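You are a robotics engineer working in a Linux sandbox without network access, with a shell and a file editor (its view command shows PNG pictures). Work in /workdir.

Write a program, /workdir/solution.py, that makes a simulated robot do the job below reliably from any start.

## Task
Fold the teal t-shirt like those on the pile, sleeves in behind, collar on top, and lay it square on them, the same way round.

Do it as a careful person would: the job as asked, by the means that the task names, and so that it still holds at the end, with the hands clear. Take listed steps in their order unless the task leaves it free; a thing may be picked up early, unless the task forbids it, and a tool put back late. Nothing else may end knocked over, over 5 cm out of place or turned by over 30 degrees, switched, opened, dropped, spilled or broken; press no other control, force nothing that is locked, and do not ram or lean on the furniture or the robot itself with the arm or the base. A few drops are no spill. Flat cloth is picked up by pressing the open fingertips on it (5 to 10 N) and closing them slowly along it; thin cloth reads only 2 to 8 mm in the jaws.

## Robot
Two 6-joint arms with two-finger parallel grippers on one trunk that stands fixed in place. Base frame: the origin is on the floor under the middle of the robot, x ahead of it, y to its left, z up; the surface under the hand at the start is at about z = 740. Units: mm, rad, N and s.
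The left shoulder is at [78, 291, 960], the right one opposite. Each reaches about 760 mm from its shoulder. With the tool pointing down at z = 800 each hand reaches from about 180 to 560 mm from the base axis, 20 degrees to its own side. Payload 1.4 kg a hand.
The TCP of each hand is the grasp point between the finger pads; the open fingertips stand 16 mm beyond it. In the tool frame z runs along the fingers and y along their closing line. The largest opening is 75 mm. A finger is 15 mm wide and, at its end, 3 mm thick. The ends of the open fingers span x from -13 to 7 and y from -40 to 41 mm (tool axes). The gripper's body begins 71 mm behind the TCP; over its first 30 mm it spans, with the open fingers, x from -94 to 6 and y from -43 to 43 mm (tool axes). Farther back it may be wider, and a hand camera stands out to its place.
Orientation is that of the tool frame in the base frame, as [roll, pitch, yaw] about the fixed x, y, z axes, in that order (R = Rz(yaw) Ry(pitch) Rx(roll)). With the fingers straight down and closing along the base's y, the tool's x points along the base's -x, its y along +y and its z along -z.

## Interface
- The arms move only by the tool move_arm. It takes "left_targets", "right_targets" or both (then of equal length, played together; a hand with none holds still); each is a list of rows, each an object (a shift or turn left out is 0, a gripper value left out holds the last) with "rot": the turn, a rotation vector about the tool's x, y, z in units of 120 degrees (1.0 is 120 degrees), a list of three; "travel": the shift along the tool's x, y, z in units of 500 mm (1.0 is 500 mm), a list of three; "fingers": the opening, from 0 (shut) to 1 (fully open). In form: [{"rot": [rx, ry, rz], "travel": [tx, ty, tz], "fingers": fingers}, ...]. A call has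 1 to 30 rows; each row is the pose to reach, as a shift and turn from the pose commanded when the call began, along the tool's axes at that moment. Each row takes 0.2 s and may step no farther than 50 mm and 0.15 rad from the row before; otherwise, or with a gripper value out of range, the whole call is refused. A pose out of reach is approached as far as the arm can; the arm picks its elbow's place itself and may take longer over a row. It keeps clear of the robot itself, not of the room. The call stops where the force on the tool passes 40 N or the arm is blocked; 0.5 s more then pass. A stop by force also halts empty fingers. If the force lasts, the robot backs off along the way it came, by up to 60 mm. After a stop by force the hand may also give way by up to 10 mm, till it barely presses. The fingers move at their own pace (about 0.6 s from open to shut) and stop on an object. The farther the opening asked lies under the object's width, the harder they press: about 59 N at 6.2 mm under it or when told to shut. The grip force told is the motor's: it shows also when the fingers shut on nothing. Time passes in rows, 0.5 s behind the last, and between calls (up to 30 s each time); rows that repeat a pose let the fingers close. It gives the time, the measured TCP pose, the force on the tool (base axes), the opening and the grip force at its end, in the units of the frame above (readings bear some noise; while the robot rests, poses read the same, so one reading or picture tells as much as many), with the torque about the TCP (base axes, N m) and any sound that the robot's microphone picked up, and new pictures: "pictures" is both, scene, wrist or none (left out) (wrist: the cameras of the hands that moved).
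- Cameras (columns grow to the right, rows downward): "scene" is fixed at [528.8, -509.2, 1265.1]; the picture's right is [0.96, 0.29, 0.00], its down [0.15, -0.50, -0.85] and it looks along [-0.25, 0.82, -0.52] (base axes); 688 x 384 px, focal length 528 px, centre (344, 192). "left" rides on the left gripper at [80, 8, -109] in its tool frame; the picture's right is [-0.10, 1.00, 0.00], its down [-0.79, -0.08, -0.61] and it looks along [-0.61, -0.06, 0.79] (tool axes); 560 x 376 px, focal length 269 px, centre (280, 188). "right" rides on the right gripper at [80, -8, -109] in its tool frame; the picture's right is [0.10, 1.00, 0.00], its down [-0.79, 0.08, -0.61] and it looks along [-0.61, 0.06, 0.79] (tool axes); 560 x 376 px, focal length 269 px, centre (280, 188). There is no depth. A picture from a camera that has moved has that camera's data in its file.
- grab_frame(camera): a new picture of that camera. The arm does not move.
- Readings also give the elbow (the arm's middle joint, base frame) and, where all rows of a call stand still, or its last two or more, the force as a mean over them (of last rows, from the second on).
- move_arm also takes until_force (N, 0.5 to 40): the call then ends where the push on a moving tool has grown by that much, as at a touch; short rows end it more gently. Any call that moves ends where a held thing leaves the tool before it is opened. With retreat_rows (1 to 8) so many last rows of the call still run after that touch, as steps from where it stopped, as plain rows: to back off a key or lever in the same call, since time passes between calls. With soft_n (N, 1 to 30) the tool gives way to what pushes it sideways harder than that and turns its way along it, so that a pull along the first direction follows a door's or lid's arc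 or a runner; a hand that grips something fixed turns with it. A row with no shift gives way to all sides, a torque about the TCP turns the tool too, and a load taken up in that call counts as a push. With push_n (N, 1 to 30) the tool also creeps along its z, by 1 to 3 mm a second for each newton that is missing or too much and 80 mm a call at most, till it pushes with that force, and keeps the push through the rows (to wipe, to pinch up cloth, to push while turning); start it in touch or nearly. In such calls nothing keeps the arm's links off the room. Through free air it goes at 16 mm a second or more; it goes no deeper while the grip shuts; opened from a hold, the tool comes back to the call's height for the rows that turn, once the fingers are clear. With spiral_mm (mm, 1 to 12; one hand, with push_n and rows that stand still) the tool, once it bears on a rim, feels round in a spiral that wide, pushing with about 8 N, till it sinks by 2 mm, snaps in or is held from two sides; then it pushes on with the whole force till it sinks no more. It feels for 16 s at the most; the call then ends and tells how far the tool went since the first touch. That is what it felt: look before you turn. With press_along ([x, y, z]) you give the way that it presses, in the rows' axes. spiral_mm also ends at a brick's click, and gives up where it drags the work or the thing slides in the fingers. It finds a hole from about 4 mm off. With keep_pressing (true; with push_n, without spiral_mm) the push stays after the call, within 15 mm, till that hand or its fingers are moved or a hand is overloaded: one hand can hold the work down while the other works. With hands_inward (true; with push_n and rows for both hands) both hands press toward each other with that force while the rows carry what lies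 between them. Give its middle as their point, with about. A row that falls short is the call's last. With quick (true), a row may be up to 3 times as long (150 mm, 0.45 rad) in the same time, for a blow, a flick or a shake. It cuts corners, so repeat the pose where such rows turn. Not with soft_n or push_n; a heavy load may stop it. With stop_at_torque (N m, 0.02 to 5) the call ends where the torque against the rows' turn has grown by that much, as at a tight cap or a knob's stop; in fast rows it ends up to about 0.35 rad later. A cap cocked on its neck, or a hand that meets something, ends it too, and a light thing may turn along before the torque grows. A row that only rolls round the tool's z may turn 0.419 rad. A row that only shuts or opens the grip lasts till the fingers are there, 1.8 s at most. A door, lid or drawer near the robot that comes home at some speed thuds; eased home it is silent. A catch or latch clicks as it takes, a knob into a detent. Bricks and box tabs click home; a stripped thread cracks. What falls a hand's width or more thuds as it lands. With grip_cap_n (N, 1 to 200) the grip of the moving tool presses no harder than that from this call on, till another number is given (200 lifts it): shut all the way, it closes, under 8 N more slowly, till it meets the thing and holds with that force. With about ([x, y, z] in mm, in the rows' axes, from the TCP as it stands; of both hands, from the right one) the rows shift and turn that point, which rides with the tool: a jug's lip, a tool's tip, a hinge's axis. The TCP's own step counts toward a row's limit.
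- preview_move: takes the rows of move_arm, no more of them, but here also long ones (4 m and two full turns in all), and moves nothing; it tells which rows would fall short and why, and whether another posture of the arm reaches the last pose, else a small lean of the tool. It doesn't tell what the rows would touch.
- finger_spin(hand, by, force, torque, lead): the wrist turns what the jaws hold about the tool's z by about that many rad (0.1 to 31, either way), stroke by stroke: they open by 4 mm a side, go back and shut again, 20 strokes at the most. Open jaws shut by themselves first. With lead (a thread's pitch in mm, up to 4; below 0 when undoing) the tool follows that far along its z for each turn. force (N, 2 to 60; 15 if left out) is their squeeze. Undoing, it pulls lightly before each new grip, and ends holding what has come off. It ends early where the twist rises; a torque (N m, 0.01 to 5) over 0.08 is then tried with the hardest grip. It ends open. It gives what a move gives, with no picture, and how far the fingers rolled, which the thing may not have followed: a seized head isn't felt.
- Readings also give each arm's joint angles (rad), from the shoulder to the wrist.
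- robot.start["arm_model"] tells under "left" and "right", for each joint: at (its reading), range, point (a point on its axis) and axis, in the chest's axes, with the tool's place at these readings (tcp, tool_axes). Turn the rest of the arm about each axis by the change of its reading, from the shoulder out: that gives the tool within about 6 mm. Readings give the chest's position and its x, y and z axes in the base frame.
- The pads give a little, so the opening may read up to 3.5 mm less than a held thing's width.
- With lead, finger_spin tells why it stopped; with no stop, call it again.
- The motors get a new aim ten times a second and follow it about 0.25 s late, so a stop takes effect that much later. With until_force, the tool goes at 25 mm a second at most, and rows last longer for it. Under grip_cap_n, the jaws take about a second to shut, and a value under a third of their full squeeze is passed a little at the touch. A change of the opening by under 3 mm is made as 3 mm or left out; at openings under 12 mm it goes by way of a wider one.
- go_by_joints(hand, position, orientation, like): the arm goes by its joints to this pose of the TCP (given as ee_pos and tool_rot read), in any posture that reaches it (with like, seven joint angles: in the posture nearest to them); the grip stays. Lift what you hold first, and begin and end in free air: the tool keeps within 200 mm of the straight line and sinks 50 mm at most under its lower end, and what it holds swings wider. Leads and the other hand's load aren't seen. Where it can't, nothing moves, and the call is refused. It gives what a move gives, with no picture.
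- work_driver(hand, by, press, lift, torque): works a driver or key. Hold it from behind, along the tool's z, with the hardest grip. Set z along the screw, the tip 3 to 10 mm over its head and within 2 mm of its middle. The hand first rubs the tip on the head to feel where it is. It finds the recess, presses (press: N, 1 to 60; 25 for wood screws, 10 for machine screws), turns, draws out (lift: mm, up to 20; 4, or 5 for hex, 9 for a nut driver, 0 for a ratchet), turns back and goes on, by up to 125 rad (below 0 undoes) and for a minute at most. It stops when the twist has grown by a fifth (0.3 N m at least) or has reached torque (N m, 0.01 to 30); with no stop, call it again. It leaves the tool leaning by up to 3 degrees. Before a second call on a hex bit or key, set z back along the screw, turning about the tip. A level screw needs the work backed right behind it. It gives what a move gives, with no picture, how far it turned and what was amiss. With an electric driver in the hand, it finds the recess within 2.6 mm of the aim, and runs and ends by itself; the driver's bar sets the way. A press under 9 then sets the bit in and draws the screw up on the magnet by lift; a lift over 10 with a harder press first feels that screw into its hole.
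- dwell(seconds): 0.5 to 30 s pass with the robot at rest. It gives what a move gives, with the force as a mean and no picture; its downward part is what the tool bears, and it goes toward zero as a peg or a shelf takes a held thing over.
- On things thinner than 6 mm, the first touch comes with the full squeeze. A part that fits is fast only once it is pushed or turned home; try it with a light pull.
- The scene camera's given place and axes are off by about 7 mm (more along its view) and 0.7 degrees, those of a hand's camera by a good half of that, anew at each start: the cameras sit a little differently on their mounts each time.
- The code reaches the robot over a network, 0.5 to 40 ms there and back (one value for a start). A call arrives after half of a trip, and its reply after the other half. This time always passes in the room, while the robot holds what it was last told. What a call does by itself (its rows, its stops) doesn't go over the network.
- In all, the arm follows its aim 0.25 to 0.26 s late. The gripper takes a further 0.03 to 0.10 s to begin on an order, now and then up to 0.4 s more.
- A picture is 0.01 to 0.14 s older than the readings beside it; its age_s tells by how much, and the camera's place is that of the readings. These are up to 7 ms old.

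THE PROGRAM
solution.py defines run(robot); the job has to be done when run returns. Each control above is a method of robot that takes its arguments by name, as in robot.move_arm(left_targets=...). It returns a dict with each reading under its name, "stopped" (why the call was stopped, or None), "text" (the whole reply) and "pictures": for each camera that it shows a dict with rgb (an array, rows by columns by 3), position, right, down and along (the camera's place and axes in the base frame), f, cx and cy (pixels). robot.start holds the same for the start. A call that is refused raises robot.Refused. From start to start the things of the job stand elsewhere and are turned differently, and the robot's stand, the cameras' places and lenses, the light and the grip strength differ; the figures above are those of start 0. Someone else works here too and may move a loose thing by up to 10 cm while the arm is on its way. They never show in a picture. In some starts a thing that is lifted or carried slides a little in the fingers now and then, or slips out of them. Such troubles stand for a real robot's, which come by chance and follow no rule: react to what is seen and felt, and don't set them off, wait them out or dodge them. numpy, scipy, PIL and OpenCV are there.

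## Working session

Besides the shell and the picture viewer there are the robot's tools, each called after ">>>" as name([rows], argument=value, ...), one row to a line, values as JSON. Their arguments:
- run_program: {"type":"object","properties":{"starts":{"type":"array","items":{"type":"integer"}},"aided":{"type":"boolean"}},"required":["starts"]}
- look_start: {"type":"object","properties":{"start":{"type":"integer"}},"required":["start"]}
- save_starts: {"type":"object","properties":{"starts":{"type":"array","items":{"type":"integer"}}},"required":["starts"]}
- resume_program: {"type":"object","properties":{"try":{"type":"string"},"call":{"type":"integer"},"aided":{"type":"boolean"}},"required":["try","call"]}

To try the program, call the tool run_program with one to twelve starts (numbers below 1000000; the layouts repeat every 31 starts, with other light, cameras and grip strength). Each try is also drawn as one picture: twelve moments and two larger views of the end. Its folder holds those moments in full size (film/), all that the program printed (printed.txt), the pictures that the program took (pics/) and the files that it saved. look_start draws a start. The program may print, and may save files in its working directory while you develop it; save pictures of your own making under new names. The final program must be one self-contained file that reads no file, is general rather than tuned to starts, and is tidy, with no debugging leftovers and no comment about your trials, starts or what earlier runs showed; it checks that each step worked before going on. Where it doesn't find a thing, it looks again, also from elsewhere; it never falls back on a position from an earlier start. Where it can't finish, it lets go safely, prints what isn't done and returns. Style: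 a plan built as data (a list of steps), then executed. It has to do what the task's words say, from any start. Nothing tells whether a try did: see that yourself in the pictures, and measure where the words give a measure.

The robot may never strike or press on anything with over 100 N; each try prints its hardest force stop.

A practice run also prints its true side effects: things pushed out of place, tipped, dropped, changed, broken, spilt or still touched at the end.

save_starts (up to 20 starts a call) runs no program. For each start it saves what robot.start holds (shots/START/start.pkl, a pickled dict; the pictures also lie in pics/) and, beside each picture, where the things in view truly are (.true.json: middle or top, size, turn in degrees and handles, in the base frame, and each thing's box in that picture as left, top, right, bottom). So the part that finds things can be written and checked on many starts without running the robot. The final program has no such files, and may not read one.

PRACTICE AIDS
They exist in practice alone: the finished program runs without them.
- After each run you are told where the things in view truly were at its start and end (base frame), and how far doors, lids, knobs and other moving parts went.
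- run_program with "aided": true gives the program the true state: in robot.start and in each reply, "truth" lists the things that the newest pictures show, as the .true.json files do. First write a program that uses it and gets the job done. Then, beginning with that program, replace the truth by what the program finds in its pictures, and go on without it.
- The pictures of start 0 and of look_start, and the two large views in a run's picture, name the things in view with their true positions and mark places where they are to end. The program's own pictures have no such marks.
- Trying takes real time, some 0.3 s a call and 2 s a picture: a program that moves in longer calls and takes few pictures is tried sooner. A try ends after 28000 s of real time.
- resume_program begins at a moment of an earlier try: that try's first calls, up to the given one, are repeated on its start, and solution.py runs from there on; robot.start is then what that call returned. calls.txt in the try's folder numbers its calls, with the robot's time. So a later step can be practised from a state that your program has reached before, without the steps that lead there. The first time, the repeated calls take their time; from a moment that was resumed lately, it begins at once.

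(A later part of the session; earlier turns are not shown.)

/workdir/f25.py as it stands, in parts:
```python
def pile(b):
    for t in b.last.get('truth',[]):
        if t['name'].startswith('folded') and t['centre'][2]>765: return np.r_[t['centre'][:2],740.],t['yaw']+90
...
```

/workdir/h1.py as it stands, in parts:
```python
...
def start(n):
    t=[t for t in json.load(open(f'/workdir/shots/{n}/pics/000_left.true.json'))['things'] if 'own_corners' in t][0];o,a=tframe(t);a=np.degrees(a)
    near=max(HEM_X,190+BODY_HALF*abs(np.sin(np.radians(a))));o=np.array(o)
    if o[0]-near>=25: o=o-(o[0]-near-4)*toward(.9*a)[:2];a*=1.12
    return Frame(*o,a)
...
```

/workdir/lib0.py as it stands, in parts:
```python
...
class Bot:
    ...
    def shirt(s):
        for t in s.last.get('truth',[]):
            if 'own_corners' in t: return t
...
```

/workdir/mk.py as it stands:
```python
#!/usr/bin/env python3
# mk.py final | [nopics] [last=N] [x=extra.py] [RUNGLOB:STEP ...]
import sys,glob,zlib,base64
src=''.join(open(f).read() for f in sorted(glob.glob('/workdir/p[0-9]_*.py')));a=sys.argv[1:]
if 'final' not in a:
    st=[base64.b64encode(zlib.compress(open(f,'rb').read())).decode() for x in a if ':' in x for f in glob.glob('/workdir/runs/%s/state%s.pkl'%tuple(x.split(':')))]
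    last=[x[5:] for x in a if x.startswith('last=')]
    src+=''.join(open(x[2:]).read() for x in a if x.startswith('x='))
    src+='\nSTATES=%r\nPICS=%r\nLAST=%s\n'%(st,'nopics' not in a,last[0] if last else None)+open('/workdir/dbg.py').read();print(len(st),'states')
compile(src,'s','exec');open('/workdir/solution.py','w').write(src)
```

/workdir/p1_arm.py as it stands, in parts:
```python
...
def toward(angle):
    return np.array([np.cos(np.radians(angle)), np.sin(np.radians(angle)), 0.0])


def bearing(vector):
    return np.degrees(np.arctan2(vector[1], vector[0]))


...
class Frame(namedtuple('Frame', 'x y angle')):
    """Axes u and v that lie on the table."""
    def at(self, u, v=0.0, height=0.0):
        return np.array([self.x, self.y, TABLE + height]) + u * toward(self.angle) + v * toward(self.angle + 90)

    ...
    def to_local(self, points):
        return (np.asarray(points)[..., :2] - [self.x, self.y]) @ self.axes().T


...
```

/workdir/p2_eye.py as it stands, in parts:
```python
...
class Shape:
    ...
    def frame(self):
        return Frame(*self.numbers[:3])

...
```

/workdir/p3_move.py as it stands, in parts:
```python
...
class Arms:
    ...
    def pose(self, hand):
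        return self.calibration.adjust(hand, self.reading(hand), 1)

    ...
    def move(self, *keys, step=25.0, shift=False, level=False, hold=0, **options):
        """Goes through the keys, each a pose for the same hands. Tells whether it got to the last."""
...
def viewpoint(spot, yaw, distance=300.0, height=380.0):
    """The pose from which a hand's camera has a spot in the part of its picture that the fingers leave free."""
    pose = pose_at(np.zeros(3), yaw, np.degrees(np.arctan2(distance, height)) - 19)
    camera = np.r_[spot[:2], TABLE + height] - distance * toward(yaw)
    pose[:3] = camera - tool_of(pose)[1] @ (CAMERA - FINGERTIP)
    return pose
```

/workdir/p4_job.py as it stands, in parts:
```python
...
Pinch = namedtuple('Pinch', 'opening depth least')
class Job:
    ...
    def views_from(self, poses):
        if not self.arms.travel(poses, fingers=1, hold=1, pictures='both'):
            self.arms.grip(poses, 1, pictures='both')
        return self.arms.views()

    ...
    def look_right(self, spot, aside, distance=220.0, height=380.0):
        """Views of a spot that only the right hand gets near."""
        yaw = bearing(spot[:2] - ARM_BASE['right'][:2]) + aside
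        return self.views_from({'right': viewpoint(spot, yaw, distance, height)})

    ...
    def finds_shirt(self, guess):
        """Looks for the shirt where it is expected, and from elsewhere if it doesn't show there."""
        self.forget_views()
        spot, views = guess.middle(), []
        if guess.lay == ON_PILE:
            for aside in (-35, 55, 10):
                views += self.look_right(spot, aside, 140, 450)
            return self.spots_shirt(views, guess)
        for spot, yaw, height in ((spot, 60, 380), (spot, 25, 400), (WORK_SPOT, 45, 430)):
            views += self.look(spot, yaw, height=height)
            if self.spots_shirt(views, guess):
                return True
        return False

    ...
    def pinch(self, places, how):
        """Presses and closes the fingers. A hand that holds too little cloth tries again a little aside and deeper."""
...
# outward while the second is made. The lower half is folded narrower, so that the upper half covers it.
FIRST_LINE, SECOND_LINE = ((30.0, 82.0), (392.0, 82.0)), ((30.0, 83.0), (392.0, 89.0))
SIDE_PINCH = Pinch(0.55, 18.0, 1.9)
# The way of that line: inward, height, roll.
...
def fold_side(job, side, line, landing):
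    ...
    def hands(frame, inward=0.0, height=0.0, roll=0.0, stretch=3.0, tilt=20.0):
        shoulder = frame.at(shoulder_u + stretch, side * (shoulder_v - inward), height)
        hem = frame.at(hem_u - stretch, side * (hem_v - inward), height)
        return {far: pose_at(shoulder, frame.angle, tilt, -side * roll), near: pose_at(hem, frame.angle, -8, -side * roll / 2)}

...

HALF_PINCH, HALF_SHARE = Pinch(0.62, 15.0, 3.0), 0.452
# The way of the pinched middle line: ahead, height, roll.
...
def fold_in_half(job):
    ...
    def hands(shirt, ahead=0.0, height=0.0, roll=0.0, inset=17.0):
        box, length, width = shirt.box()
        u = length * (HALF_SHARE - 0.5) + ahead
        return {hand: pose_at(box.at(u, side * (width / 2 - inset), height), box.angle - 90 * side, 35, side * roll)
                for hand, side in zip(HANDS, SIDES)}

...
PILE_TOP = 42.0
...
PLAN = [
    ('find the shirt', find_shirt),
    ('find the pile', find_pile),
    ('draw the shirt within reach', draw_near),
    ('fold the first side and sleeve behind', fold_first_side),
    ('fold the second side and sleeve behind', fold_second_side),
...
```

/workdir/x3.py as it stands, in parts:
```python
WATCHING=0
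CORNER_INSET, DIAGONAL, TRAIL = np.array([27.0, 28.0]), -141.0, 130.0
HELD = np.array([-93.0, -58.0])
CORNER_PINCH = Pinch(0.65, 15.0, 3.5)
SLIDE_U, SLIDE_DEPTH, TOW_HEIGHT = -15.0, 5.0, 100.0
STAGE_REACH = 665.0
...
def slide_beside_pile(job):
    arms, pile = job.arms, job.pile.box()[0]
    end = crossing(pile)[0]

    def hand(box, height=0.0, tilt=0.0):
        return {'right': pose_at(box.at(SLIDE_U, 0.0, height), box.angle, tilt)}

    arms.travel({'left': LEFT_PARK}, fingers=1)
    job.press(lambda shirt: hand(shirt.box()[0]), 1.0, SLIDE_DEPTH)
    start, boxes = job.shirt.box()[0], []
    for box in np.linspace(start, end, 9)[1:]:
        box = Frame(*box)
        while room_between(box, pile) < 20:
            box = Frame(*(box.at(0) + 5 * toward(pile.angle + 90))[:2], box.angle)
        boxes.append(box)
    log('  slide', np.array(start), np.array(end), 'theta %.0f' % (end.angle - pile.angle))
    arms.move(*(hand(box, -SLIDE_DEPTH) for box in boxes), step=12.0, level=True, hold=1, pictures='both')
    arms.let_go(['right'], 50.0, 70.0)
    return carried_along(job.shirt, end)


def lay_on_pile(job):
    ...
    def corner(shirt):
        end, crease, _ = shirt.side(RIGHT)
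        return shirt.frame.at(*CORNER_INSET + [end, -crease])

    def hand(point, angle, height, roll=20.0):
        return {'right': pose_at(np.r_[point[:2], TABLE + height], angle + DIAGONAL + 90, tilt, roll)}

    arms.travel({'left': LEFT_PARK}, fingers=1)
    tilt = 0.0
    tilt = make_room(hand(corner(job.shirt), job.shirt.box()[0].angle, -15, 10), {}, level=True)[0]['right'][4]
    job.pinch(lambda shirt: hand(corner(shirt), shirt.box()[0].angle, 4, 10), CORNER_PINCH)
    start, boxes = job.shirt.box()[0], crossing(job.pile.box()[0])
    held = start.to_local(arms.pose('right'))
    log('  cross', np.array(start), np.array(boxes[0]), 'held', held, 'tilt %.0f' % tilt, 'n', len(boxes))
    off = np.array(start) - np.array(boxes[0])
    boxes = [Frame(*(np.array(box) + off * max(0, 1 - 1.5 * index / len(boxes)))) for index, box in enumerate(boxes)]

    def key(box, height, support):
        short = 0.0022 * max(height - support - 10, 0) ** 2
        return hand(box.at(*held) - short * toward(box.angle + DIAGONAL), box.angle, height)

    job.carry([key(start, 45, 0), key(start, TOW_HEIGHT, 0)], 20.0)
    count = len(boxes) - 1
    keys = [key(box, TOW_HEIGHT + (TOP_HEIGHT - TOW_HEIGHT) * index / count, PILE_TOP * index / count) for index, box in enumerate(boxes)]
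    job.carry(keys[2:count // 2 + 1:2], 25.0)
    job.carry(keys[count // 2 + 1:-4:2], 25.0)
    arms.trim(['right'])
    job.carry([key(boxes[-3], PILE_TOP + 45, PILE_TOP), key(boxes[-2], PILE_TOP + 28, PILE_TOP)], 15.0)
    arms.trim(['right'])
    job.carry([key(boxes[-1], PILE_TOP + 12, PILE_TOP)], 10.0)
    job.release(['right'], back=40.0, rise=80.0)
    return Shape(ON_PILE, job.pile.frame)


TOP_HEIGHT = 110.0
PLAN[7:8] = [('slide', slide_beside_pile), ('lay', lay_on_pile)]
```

View /workdir/pics/a.png

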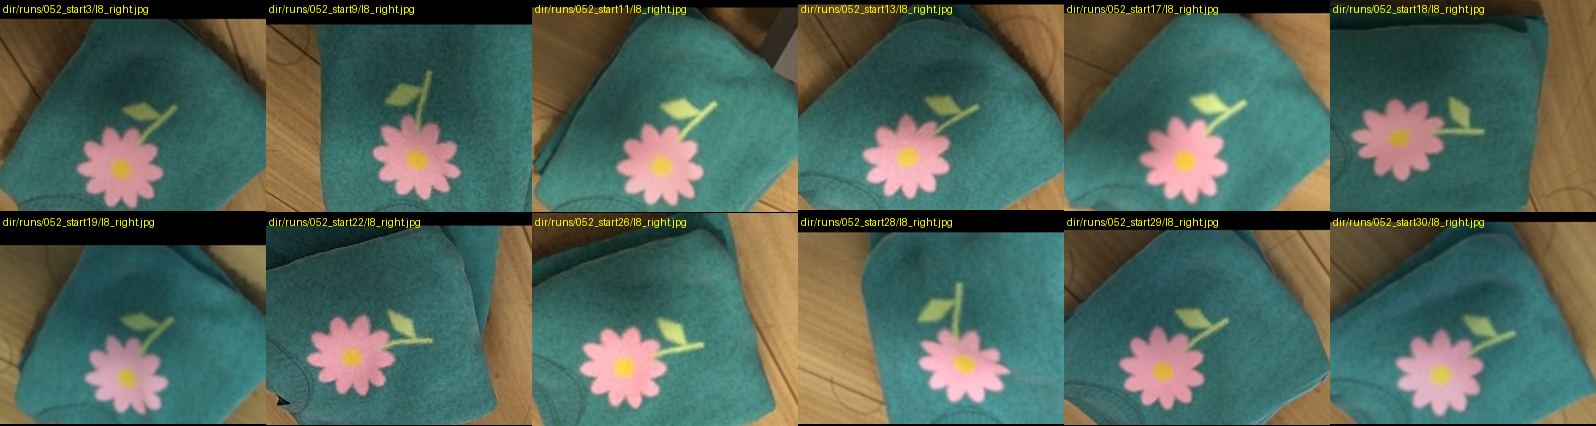

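View /workdir/pics/m.png

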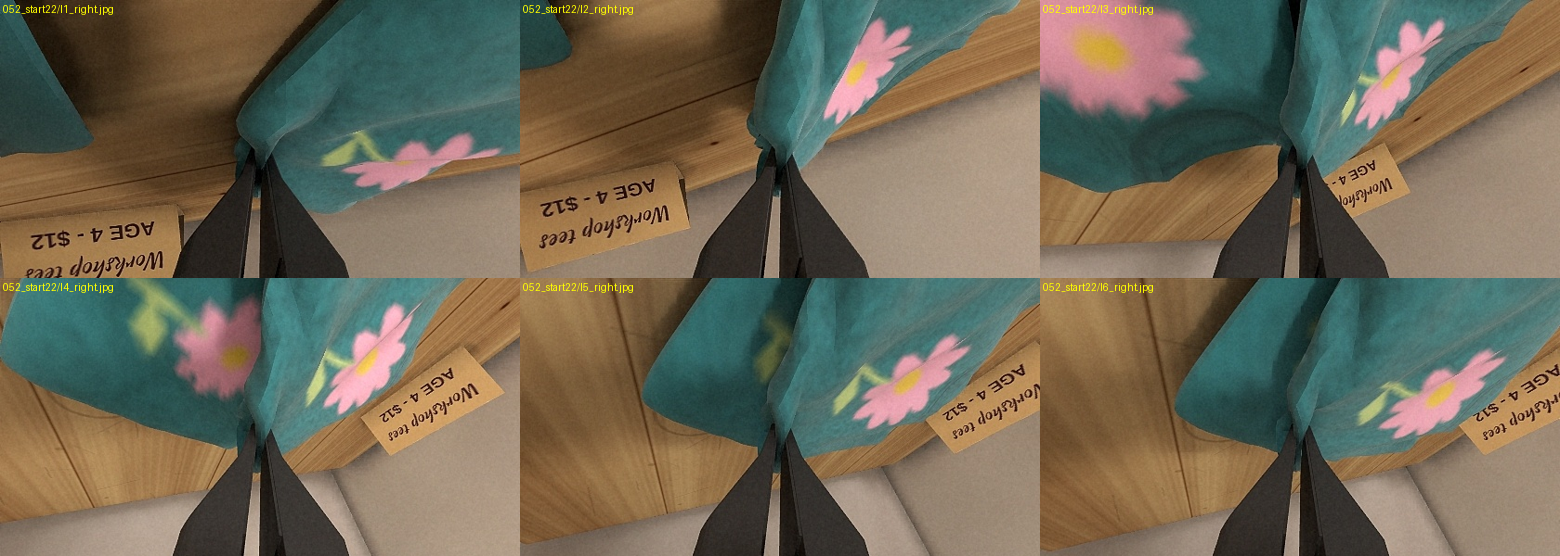

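```bash
cd /workdir && python3 - <<'E'
s=open('p4_job.py').read()
s=s.replace("self.look_right(spot, aside, 140, 450)","self.look_right(spot, aside, 220, 420)")
s=s.replace("HALF_PINCH, HALF_SHARE = Pinch(0.62, 15.0, 3.0), 0.452","HALF_PINCH, HALF_SHARE, HALF_SLANT = Pinch(0.62, 15.0, 3.0), 0.452, 2.0")
s=s.replace("box.at(u, side * (width / 2 - inset), height), box.angle - 90","box.at(u + side * HALF_SLANT, side * (width / 2 - inset), height), box.angle - 90")
s=s.replace("((30.0, 82.0), (392.0, 82.0)), ((30.0, 83.0), (392.0, 89.0))","((30.0, 81.0), (392.0, 82.0)), ((30.0, 82.0), (392.0, 89.0))")
s=s.replace("""        shoulder = frame.at(shoulder_u + stretch, side * (shoulder_v - inward), height)
        hem = frame.at(hem_u - stretch, side * (hem_v - inward), height)""","""        shoulder = frame.at(shoulder_u + stretch, side * (shoulder_v - inward) - ROLL_LEFT, height)
        hem = frame.at(hem_u - stretch, side * (hem_v - inward) - ROLL_LEFT, height)""")
s=s.replace("SIDE_PINCH = Pinch(0.55","ROLL_LEFT = 3.0\nSIDE_PINCH = Pinch(0.55")
open('p4_job.py','w').write(s)
s=open('x3.py').read()
s=s.replace("-141.0, 130.0","-144.0, 125.0").replace("-15.0, 5.0, 100.0","-15.0, 5.0, 135.0").replace("TOP_HEIGHT = 110.0","TOP_HEIGHT = 150.0")
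s=s.replace("""    arms.move(*(hand(box, -SLIDE_DEPTH) for box in boxes), step=12.0, level=True, hold=1, pictures='both')
""","""    beyond = Frame(*(np.array(end) + 14 * np.r_[toward(bearing(end.at(0) - boxes[-2].at(0)))[:2], 0.0]))
    arms.move(*(hand(box, -SLIDE_DEPTH) for box in boxes[:-1] + [beyond]), step=12.0, level=True, hold=1)
""")
s=s.replace("""    job.pinch(lambda shirt: hand(corner(shirt), shirt.box()[0].angle, 4, 10), CORNER_PINCH)""","""    job.pinch(lambda shirt: hand(corner(shirt) - 0.4 * tilt * toward(shirt.box()[0].angle + DIAGONAL + 90), shirt.box()[0].angle, 4, 10), CORNER_PINCH)""")
s=s.replace("held = start.to_local(arms.pose('right'))","held = start.to_local(arms.pose('right')) + 8 * toward(DIAGONAL)[:2]")
s=s.replace("""    def key(box, height, support):
        short = 0.0022 * max(height - support - 10, 0) ** 2
        return hand(box.at(*held) - short * toward(box.angle + DIAGONAL), box.angle, height)""","""    def key(box, height, support, roll=20.0):
        short = 0.0028 * max(height - support - 10, 0) ** 2
        return hand(box.at(*held) - short * toward(box.angle + DIAGONAL), box.angle, height, roll)""")
s=s.replace("keys[count // 2 + 1:-4:2]","keys[count // 2 + 1:-5:2]")
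s=s.replace("""[key(boxes[-3], PILE_TOP + 45, PILE_TOP), key(boxes[-2], PILE_TOP + 28, PILE_TOP)]""","""[key(boxes[-4], PILE_TOP + 70, PILE_TOP, 25), key(boxes[-3], PILE_TOP + 45, PILE_TOP, 30), key(boxes[-2], PILE_TOP + 28, PILE_TOP, 35)]""")
s=s.replace("[key(boxes[-1], PILE_TOP + 12, PILE_TOP)]","[key(boxes[-1], PILE_TOP + 14, PILE_TOP, 35)]")
s+='''

def close_ups(job):
    box = job.pile.box()[0]
    job.views_from({'right': viewpoint(box.at(-60, -50), box.angle + 60, 260, 260)})
    job.views_from({'right': viewpoint(box.at(20, 60), box.angle - 75, 280, 270)})
PLAN.insert(9, ('close', close_ups))
'''
open('x3.py','w').write(s)
E
./mk.py x=x3.py && G=1 python3 dry.py 22 13 9 18 19 28 11 17 3 26; grep -E "START|slide |TIGHT|FAIL|Error" /tmp/d/log.txt | grep -v STEP| cut -c1-170 | paste - -; sed -n '/START 13/,/START 9/p' /tmp/d/log.txt | grep "| r" | cut -c1-50 | sed -n '14,28p'
```

```text
0 states
START 22	  slide [392.   0.   0.] [ 709.9 -196.3   49. ] theta 75
START 13	  slide [392.   0.   0.] [553.7 -87.7  10. ] theta 0
START 9	  slide [392.   0.   0.] [ 610.5 -199.2   34. ] theta 0
START 18	  slide [392.   0.   0.] [ 702.7 -154.1   35. ] theta 65
START 19	  slide [392.   0.   0.] [ 714.4 -386.7   28.5] theta 40
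START 28	  slide [392.   0.   0.] [ 628.4 -350.3   22. ] theta 0
START 11	  slide [392.   0.   0.] [ 592.5 -358.4  -17. ] theta 0
START 17	  slide [392.   0.   0.] [ 653.5 -478.5  -26. ] theta 0
START 3	  slide [392.   0.   0.] [640.3 -33.4  21. ] theta 0
START 26	  slide [392.   0.   0.] [ 708.8 -169.    46. ] theta 65
   c46 t26 [I-1]  | r 474,-165,729,-44,0,10 lag 0,
   c47 t28 [I-1]  | r 499,-139,875,-44,0,20 lag 0,
   c48 t30 [I-1]  | r 382,-260,882,-44,0,20 lag 0,
   c49 t32 [I-1]  | r 301,-343,887,-44,0,20 lag 0,
   c50 t35 [I-1]  | r 247,-400,810,-44,0,35 lag 0,
   c51 t36 [I-1]  | r 239,-408,796,-44,0,35 lag 0,
   c52 t36   | r 239,-408,796,-44,0,35 lag 0,-0,0,
   c53 t37   | r 223,-424,829,-44,0,35 lag 0,-0,0,
   c54 t38   | r 223,-424,909,-44,0,35 lag 0,0,0,0
   c55 t40 [I-1]  | r 243,-251,1021,-40,12,3 lag 0
   c56 t43 [I-1]  | r 253,-415,1018,49,9,-5 lag 0,
   c57 t45 [I-1]  | r 215,-335,1026,4,14,-1 lag 0,
   c58 t48 [J-1]  | r 250,-492,924,66,16,3 lag 0,0
   c59 t52 [J-1]  | r 273,-130,936,-65,26,-0 lag 0
```

```bash
cd /workdir; ls -la; wc -l p1_arm.py p2_eye.py p3_move.py p4_job.py x3.py solution.py; cat x3.py
```

```text
total 8692
drwxr-xr-x   6 agent agent    4096 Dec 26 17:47 .
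drwxr-xr-x  22 root  root     4096 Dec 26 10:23 ..
-rw-r--r--   1 agent agent    1977 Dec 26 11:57 col.py
-rw-r--r--   1 agent agent 3044047 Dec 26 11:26 coldata.pkl
-rw-r--r--   1 agent agent    1439 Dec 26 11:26 colfit.py
-rw-r--r--   1 agent agent    1892 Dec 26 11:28 colfit2.py
-rw-r--r--   1 agent agent      44 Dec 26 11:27 colfit3.py
-rw-r--r--   1 agent agent     693 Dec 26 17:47 cp.py
-rw-r--r--   1 agent agent     462 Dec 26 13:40 crop.py
-rw-r--r--   1 agent agent    1938 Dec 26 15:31 cv.py
-rw-r--r--   1 agent agent    6377 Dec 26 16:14 dbg.py
-rw-r--r--   1 agent agent    2544 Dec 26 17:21 dry.py
-rw-r--r--   1 agent agent     712 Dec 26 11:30 e10.py
-rw-r--r--   1 agent agent    1346 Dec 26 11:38 e11.py
-rw-r--r--   1 agent agent     802 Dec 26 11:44 e12.py
-rw-r--r--   1 agent agent     107 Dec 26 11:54 e13.py
-rw-r--r--   1 agent agent      58 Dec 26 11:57 e14.py
-rw-r--r--   1 agent agent    1328 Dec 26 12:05 e15.py
-rw-r--r--   1 agent agent     136 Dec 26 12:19 e16.py
-rw-r--r--   1 agent agent     518 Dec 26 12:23 e17.py
-rw-r--r--   1 agent agent     136 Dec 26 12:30 e18.py
-rw-r--r--   1 agent agent     492 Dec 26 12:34 e19.py
-rw-r--r--   1 agent agent    1317 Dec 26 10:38 e2.py
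-rw-r--r--   1 agent agent     151 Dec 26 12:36 e20.py
-rw-r--r--   1 agent agent     645 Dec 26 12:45 e21.py
-rw-r--r--   1 agent agent     486 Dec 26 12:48 e22.py
-rw-r--r--   1 agent agent     487 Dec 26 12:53 e23.py
-rw-r--r--   1 agent agent    1315 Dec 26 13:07 e24.py
-rw-r--r--   1 agent agent    1436 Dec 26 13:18 e25.py
-rw-r--r--   1 agent agent    1454 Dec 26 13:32 e26.py
-rw-r--r--   1 agent agent     985 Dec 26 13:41 e27.py
-rw-r--r--   1 agent agent    1233 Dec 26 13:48 e28.py
-rw-r--r--   1 agent agent    1059 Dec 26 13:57 e29.py
-rw-r--r--   1 agent agent     660 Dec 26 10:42 e3.py
-rw-r--r--   1 agent agent    1789 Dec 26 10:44 e4.py
-rw-r--r--   1 agent agent    2868 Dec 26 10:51 e5.py
-rw-r--r--   1 agent agent    2278 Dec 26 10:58 e6.py
-rw-r--r--   1 agent agent     957 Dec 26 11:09 e7.py
-rw-r--r--   1 agent agent      42 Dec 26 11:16 e8.py
-rw-r--r--   1 agent agent    1314 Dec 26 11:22 e9.py
-rw-r--r--   1 agent agent    2658 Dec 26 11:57 f14.py
-rw-r--r--   1 agent agent    2071 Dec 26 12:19 f16.py
-rw-r--r--   1 agent agent     857 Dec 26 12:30 f18.py
-rw-r--r--   1 agent agent    3563 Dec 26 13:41 f25.py
-rw-r--r--   1 agent agent    2737 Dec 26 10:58 f5.py
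-rw-r--r--   1 agent agent    2316 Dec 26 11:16 f8.py
-rw-r--r--   1 agent agent     662 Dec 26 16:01 ff.py
-rw-r--r--   1 agent agent 4935240 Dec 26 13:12 fit1.pkl
-rw-r--r--   1 agent agent  377386 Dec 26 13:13 fit2.pkl
-rw-r--r--   1 agent agent    1158 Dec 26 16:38 fs.py
-rw-r--r--   1 agent agent     704 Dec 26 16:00 ft.py
-rw-r--r--   1 agent agent     878 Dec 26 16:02 gg.py
-rw-r--r--   1 agent agent    1838 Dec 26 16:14 gv.py
-rw-r--r--   1 agent agent    1279 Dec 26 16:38 h1.py
-rw-r--r--   1 agent agent    1726 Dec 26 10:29 kin.py
-rw-r--r--   1 agent agent     585 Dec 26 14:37 ld.py
-rwxr-xr-x   1 agent agent     690 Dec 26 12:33 lg.sh
-rw-r--r--   1 agent agent    7855 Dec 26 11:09 lib0.py
-rw-r--r--   1 agent agent    3647 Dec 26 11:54 lib1.py
-rw-r--r--   1 agent agent     945 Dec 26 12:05 log.txt
-rw-r--r--   1 agent agent     369 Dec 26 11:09 m2.py
-rwxr-xr-x   1 agent agent     735 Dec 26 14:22 mk.py
-rw-r--r--   1 agent agent     636 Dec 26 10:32 mont.py
-rw-r--r--   1 agent agent   15795 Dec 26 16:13 old_p4_049.txt
-rw-r--r--   1 agent agent    1206 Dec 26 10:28 ov.py
-rw-r--r--   1 agent agent   10457 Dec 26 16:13 p1_arm.py
-rw-r--r--   1 agent agent   17679 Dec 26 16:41 p2_eye.py
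-rw-r--r--   1 agent agent    5533 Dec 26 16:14 p3_move.py
-rw-r--r--   1 agent agent   18733 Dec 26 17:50 p4_job.py
drwxr-xr-x   2 agent agent    4096 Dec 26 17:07 pics
-rw-r--r--   1 agent agent    1320 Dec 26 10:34 rect.py
drwxr-xr-x 157 agent agent    4096 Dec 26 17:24 runs
drwxr-xr-x  33 agent agent    4096 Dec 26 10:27 shots
-rw-r--r--   1 agent agent     704 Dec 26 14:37 sl.py
-rw-r--r--   1 agent agent   63708 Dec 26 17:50 solution.py
-rw-r--r--   1 agent agent     261 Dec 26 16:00 sq.py
drwxr-xr-x   3 agent agent    4096 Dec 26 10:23 start0
-rw-r--r--   1 agent agent    1205 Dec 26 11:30 t1.py
-rw-r--r--   1 agent agent     619 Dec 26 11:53 t2.py
-rw-r--r--   1 agent agent    1379 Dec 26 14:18 t3.py
-rw-r--r--   1 agent agent    1970 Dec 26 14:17 t4.py
-rw-r--r--   1 agent agent    1082 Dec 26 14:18 t5.py
-rw-r--r--   1 agent agent     738 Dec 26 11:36 top.py
-rwxr-xr-x   1 agent agent     554 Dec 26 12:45 tp.sh
-rw-r--r--   1 agent agent    1995 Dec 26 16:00 tv.py
-rw-r--r--   1 agent agent     844 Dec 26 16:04 u1.py
-rw-r--r--   1 agent agent    1222 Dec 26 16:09 u2.py
-rw-r--r--   1 agent agent    2775 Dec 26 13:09 v0.py
-rw-r--r--   1 agent agent    1303 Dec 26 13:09 v1.py
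-rw-r--r--   1 agent agent    1053 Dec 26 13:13 v2.py
-rw-r--r--   1 agent agent    2623 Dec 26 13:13 v3.py
-rw-r--r--   1 agent agent    1400 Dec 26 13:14 v4.py
-rw-r--r--   1 agent agent    3878 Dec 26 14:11 v5.py
-rw-r--r--   1 agent agent     375 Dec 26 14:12 v6.py
-rw-r--r--   1 agent agent    1086 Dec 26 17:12 w1.py
-rw-r--r--   1 agent agent    1441 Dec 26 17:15 w2.py
-rw-r--r--   1 agent agent    2216 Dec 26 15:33 x1.py
-rw-r--r--   1 agent agent      11 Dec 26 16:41 x2.py
-rw-r--r--   1 agent agent    4898 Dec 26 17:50 x3.py
   245 p1_arm.py
   332 p2_eye.py
   115 p3_move.py
   407 p4_job.py
   110 x3.py
  1301 solution.py
  2510 total

WATCHING=0
CORNER_INSET, DIAGONAL, TRAIL = np.array([27.0, 28.0]), -144.0, 125.0
HELD = np.array([-93.0, -58.0])
CORNER_PINCH = Pinch(0.65, 15.0, 3.5)
SLIDE_U, SLIDE_DEPTH, TOW_HEIGHT = -15.0, 5.0, 135.0
STAGE_REACH = 665.0


def rectangle(box, length=240.0, width=190.0):
    return box.to_world(np.array([(1, 1), (1, -1), (-1, -1), (-1, 1)]) * [length / 2, width / 2])


def room_between(one, other):
    """The gap between two folded shirts with these middles, below zero where they overlap."""
    gaps = []
    for box, corners in ((one, rectangle(other)), (other, rectangle(one))):
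        local = box.to_local(corners)
        gaps += list(np.maximum(local.min(0), -local.max(0)) - [120.0, 95.0])
    return max(gaps)


def crossing(pile):
    """The places of the shirt's middle on its way from beside the pile onto it, as straight as the reach allows."""
    axle = HELD - TRAIL * toward(DIAGONAL)[:2]
    for bend in np.arange(0.0, 4.1, 0.25):
        boxes = [pile]
        while room_between(boxes[-1], pile) < 22:
            angle = boxes[-1].angle + bend * (len(boxes) > 4)
            point = boxes[-1].at(*axle) - 10 * toward(angle + DIAGONAL)
            boxes.append(Frame(*Frame(*point[:2], angle).at(*-axle)[:2], angle))
        if np.linalg.norm((boxes[-1].at(0) - ARM_BASE['right'])[:2]) < STAGE_REACH:
            break
    return boxes[::-1]


def carried_along(shirt, box):
    """The shirt with its middle at this place."""
    old = shirt.box()[0]
    return shirt.moved_to(Frame(*box.at(*old.to_local(shirt.frame.at(0)))[:2], shirt.frame.angle + box.angle - old.angle))


def slide_beside_pile(job):
    arms, pile = job.arms, job.pile.box()[0]
    end = crossing(pile)[0]

    def hand(box, height=0.0, tilt=0.0):
        return {'right': pose_at(box.at(SLIDE_U, 0.0, height), box.angle, tilt)}

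    arms.travel({'left': LEFT_PARK}, fingers=1)
    job.press(lambda shirt: hand(shirt.box()[0]), 1.0, SLIDE_DEPTH)
    start, boxes = job.shirt.box()[0], []
    for box in np.linspace(start, end, 9)[1:]:
        box = Frame(*box)
        while room_between(box, pile) < 20:
            box = Frame(*(box.at(0) + 5 * toward(pile.angle + 90))[:2], box.angle)
        boxes.append(box)
    log('  slide', np.array(start), np.array(end), 'theta %.0f' % (end.angle - pile.angle))
    beyond = Frame(*(np.array(end) + 14 * np.r_[toward(bearing(end.at(0) - boxes[-2].at(0)))[:2], 0.0]))
    arms.move(*(hand(box, -SLIDE_DEPTH) for box in boxes[:-1] + [beyond]), step=12.0, level=True, hold=1)
    arms.let_go(['right'], 50.0, 70.0)
    return carried_along(job.shirt, end)


def lay_on_pile(job):
    arms = job.arms

    def corner(shirt):
        end, crease, _ = shirt.side(RIGHT)
        return shirt.frame.at(*CORNER_INSET + [end, -crease])

    def hand(point, angle, height, roll=20.0):
        return {'right': pose_at(np.r_[point[:2], TABLE + height], angle + DIAGONAL + 90, tilt, roll)}

    arms.travel({'left': LEFT_PARK}, fingers=1)
    tilt = 0.0
    tilt = make_room(hand(corner(job.shirt), job.shirt.box()[0].angle, -15, 10), {}, level=True)[0]['right'][4]
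    job.pinch(lambda shirt: hand(corner(shirt) - 0.4 * tilt * toward(shirt.box()[0].angle + DIAGONAL + 90), shirt.box()[0].angle, 4, 10), CORNER_PINCH)
    start, boxes = job.shirt.box()[0], crossing(job.pile.box()[0])
    held = start.to_local(arms.pose('right')) + 8 * toward(DIAGONAL)[:2]
    log('  cross', np.array(start), np.array(boxes[0]), 'held', held, 'tilt %.0f' % tilt, 'n', len(boxes))
    off = np.array(start) - np.array(boxes[0])
    boxes = [Frame(*(np.array(box) + off * max(0, 1 - 1.5 * index / len(boxes)))) for index, box in enumerate(boxes)]

    def key(box, height, support, roll=20.0):
        short = 0.0028 * max(height - support - 10, 0) ** 2
        return hand(box.at(*held) - short * toward(box.angle + DIAGONAL), box.angle, height, roll)

    job.carry([key(start, 45, 0), key(start, TOW_HEIGHT, 0)], 20.0)
    count = len(boxes) - 1
    keys = [key(box, TOW_HEIGHT + (TOP_HEIGHT - TOW_HEIGHT) * index / count, PILE_TOP * index / count) for index, box in enumerate(boxes)]
    job.carry(keys[2:count // 2 + 1:2], 25.0)
    job.carry(keys[count // 2 + 1:-5:2], 25.0)
    arms.trim(['right'])
    job.carry([key(boxes[-4], PILE_TOP + 70, PILE_TOP, 25), key(boxes[-3], PILE_TOP + 45, PILE_TOP, 30), key(boxes[-2], PILE_TOP + 28, PILE_TOP, 35)], 15.0)
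    arms.trim(['right'])
    job.carry([key(boxes[-1], PILE_TOP + 14, PILE_TOP, 35)], 10.0)
    job.release(['right'], back=40.0, rise=80.0)
    return Shape(ON_PILE, job.pile.frame)


TOP_HEIGHT = 150.0
PLAN[7:8] = [('slide', slide_beside_pile), ('lay', lay_on_pile)]


def close_ups(job):
    box = job.pile.box()[0]
    job.views_from({'right': viewpoint(box.at(-60, -50), box.angle + 60, 260, 260)})
    job.views_from({'right': viewpoint(box.at(20, 60), box.angle - 75, 280, 270)})
PLAN.insert(9, ('close', close_ups))
```

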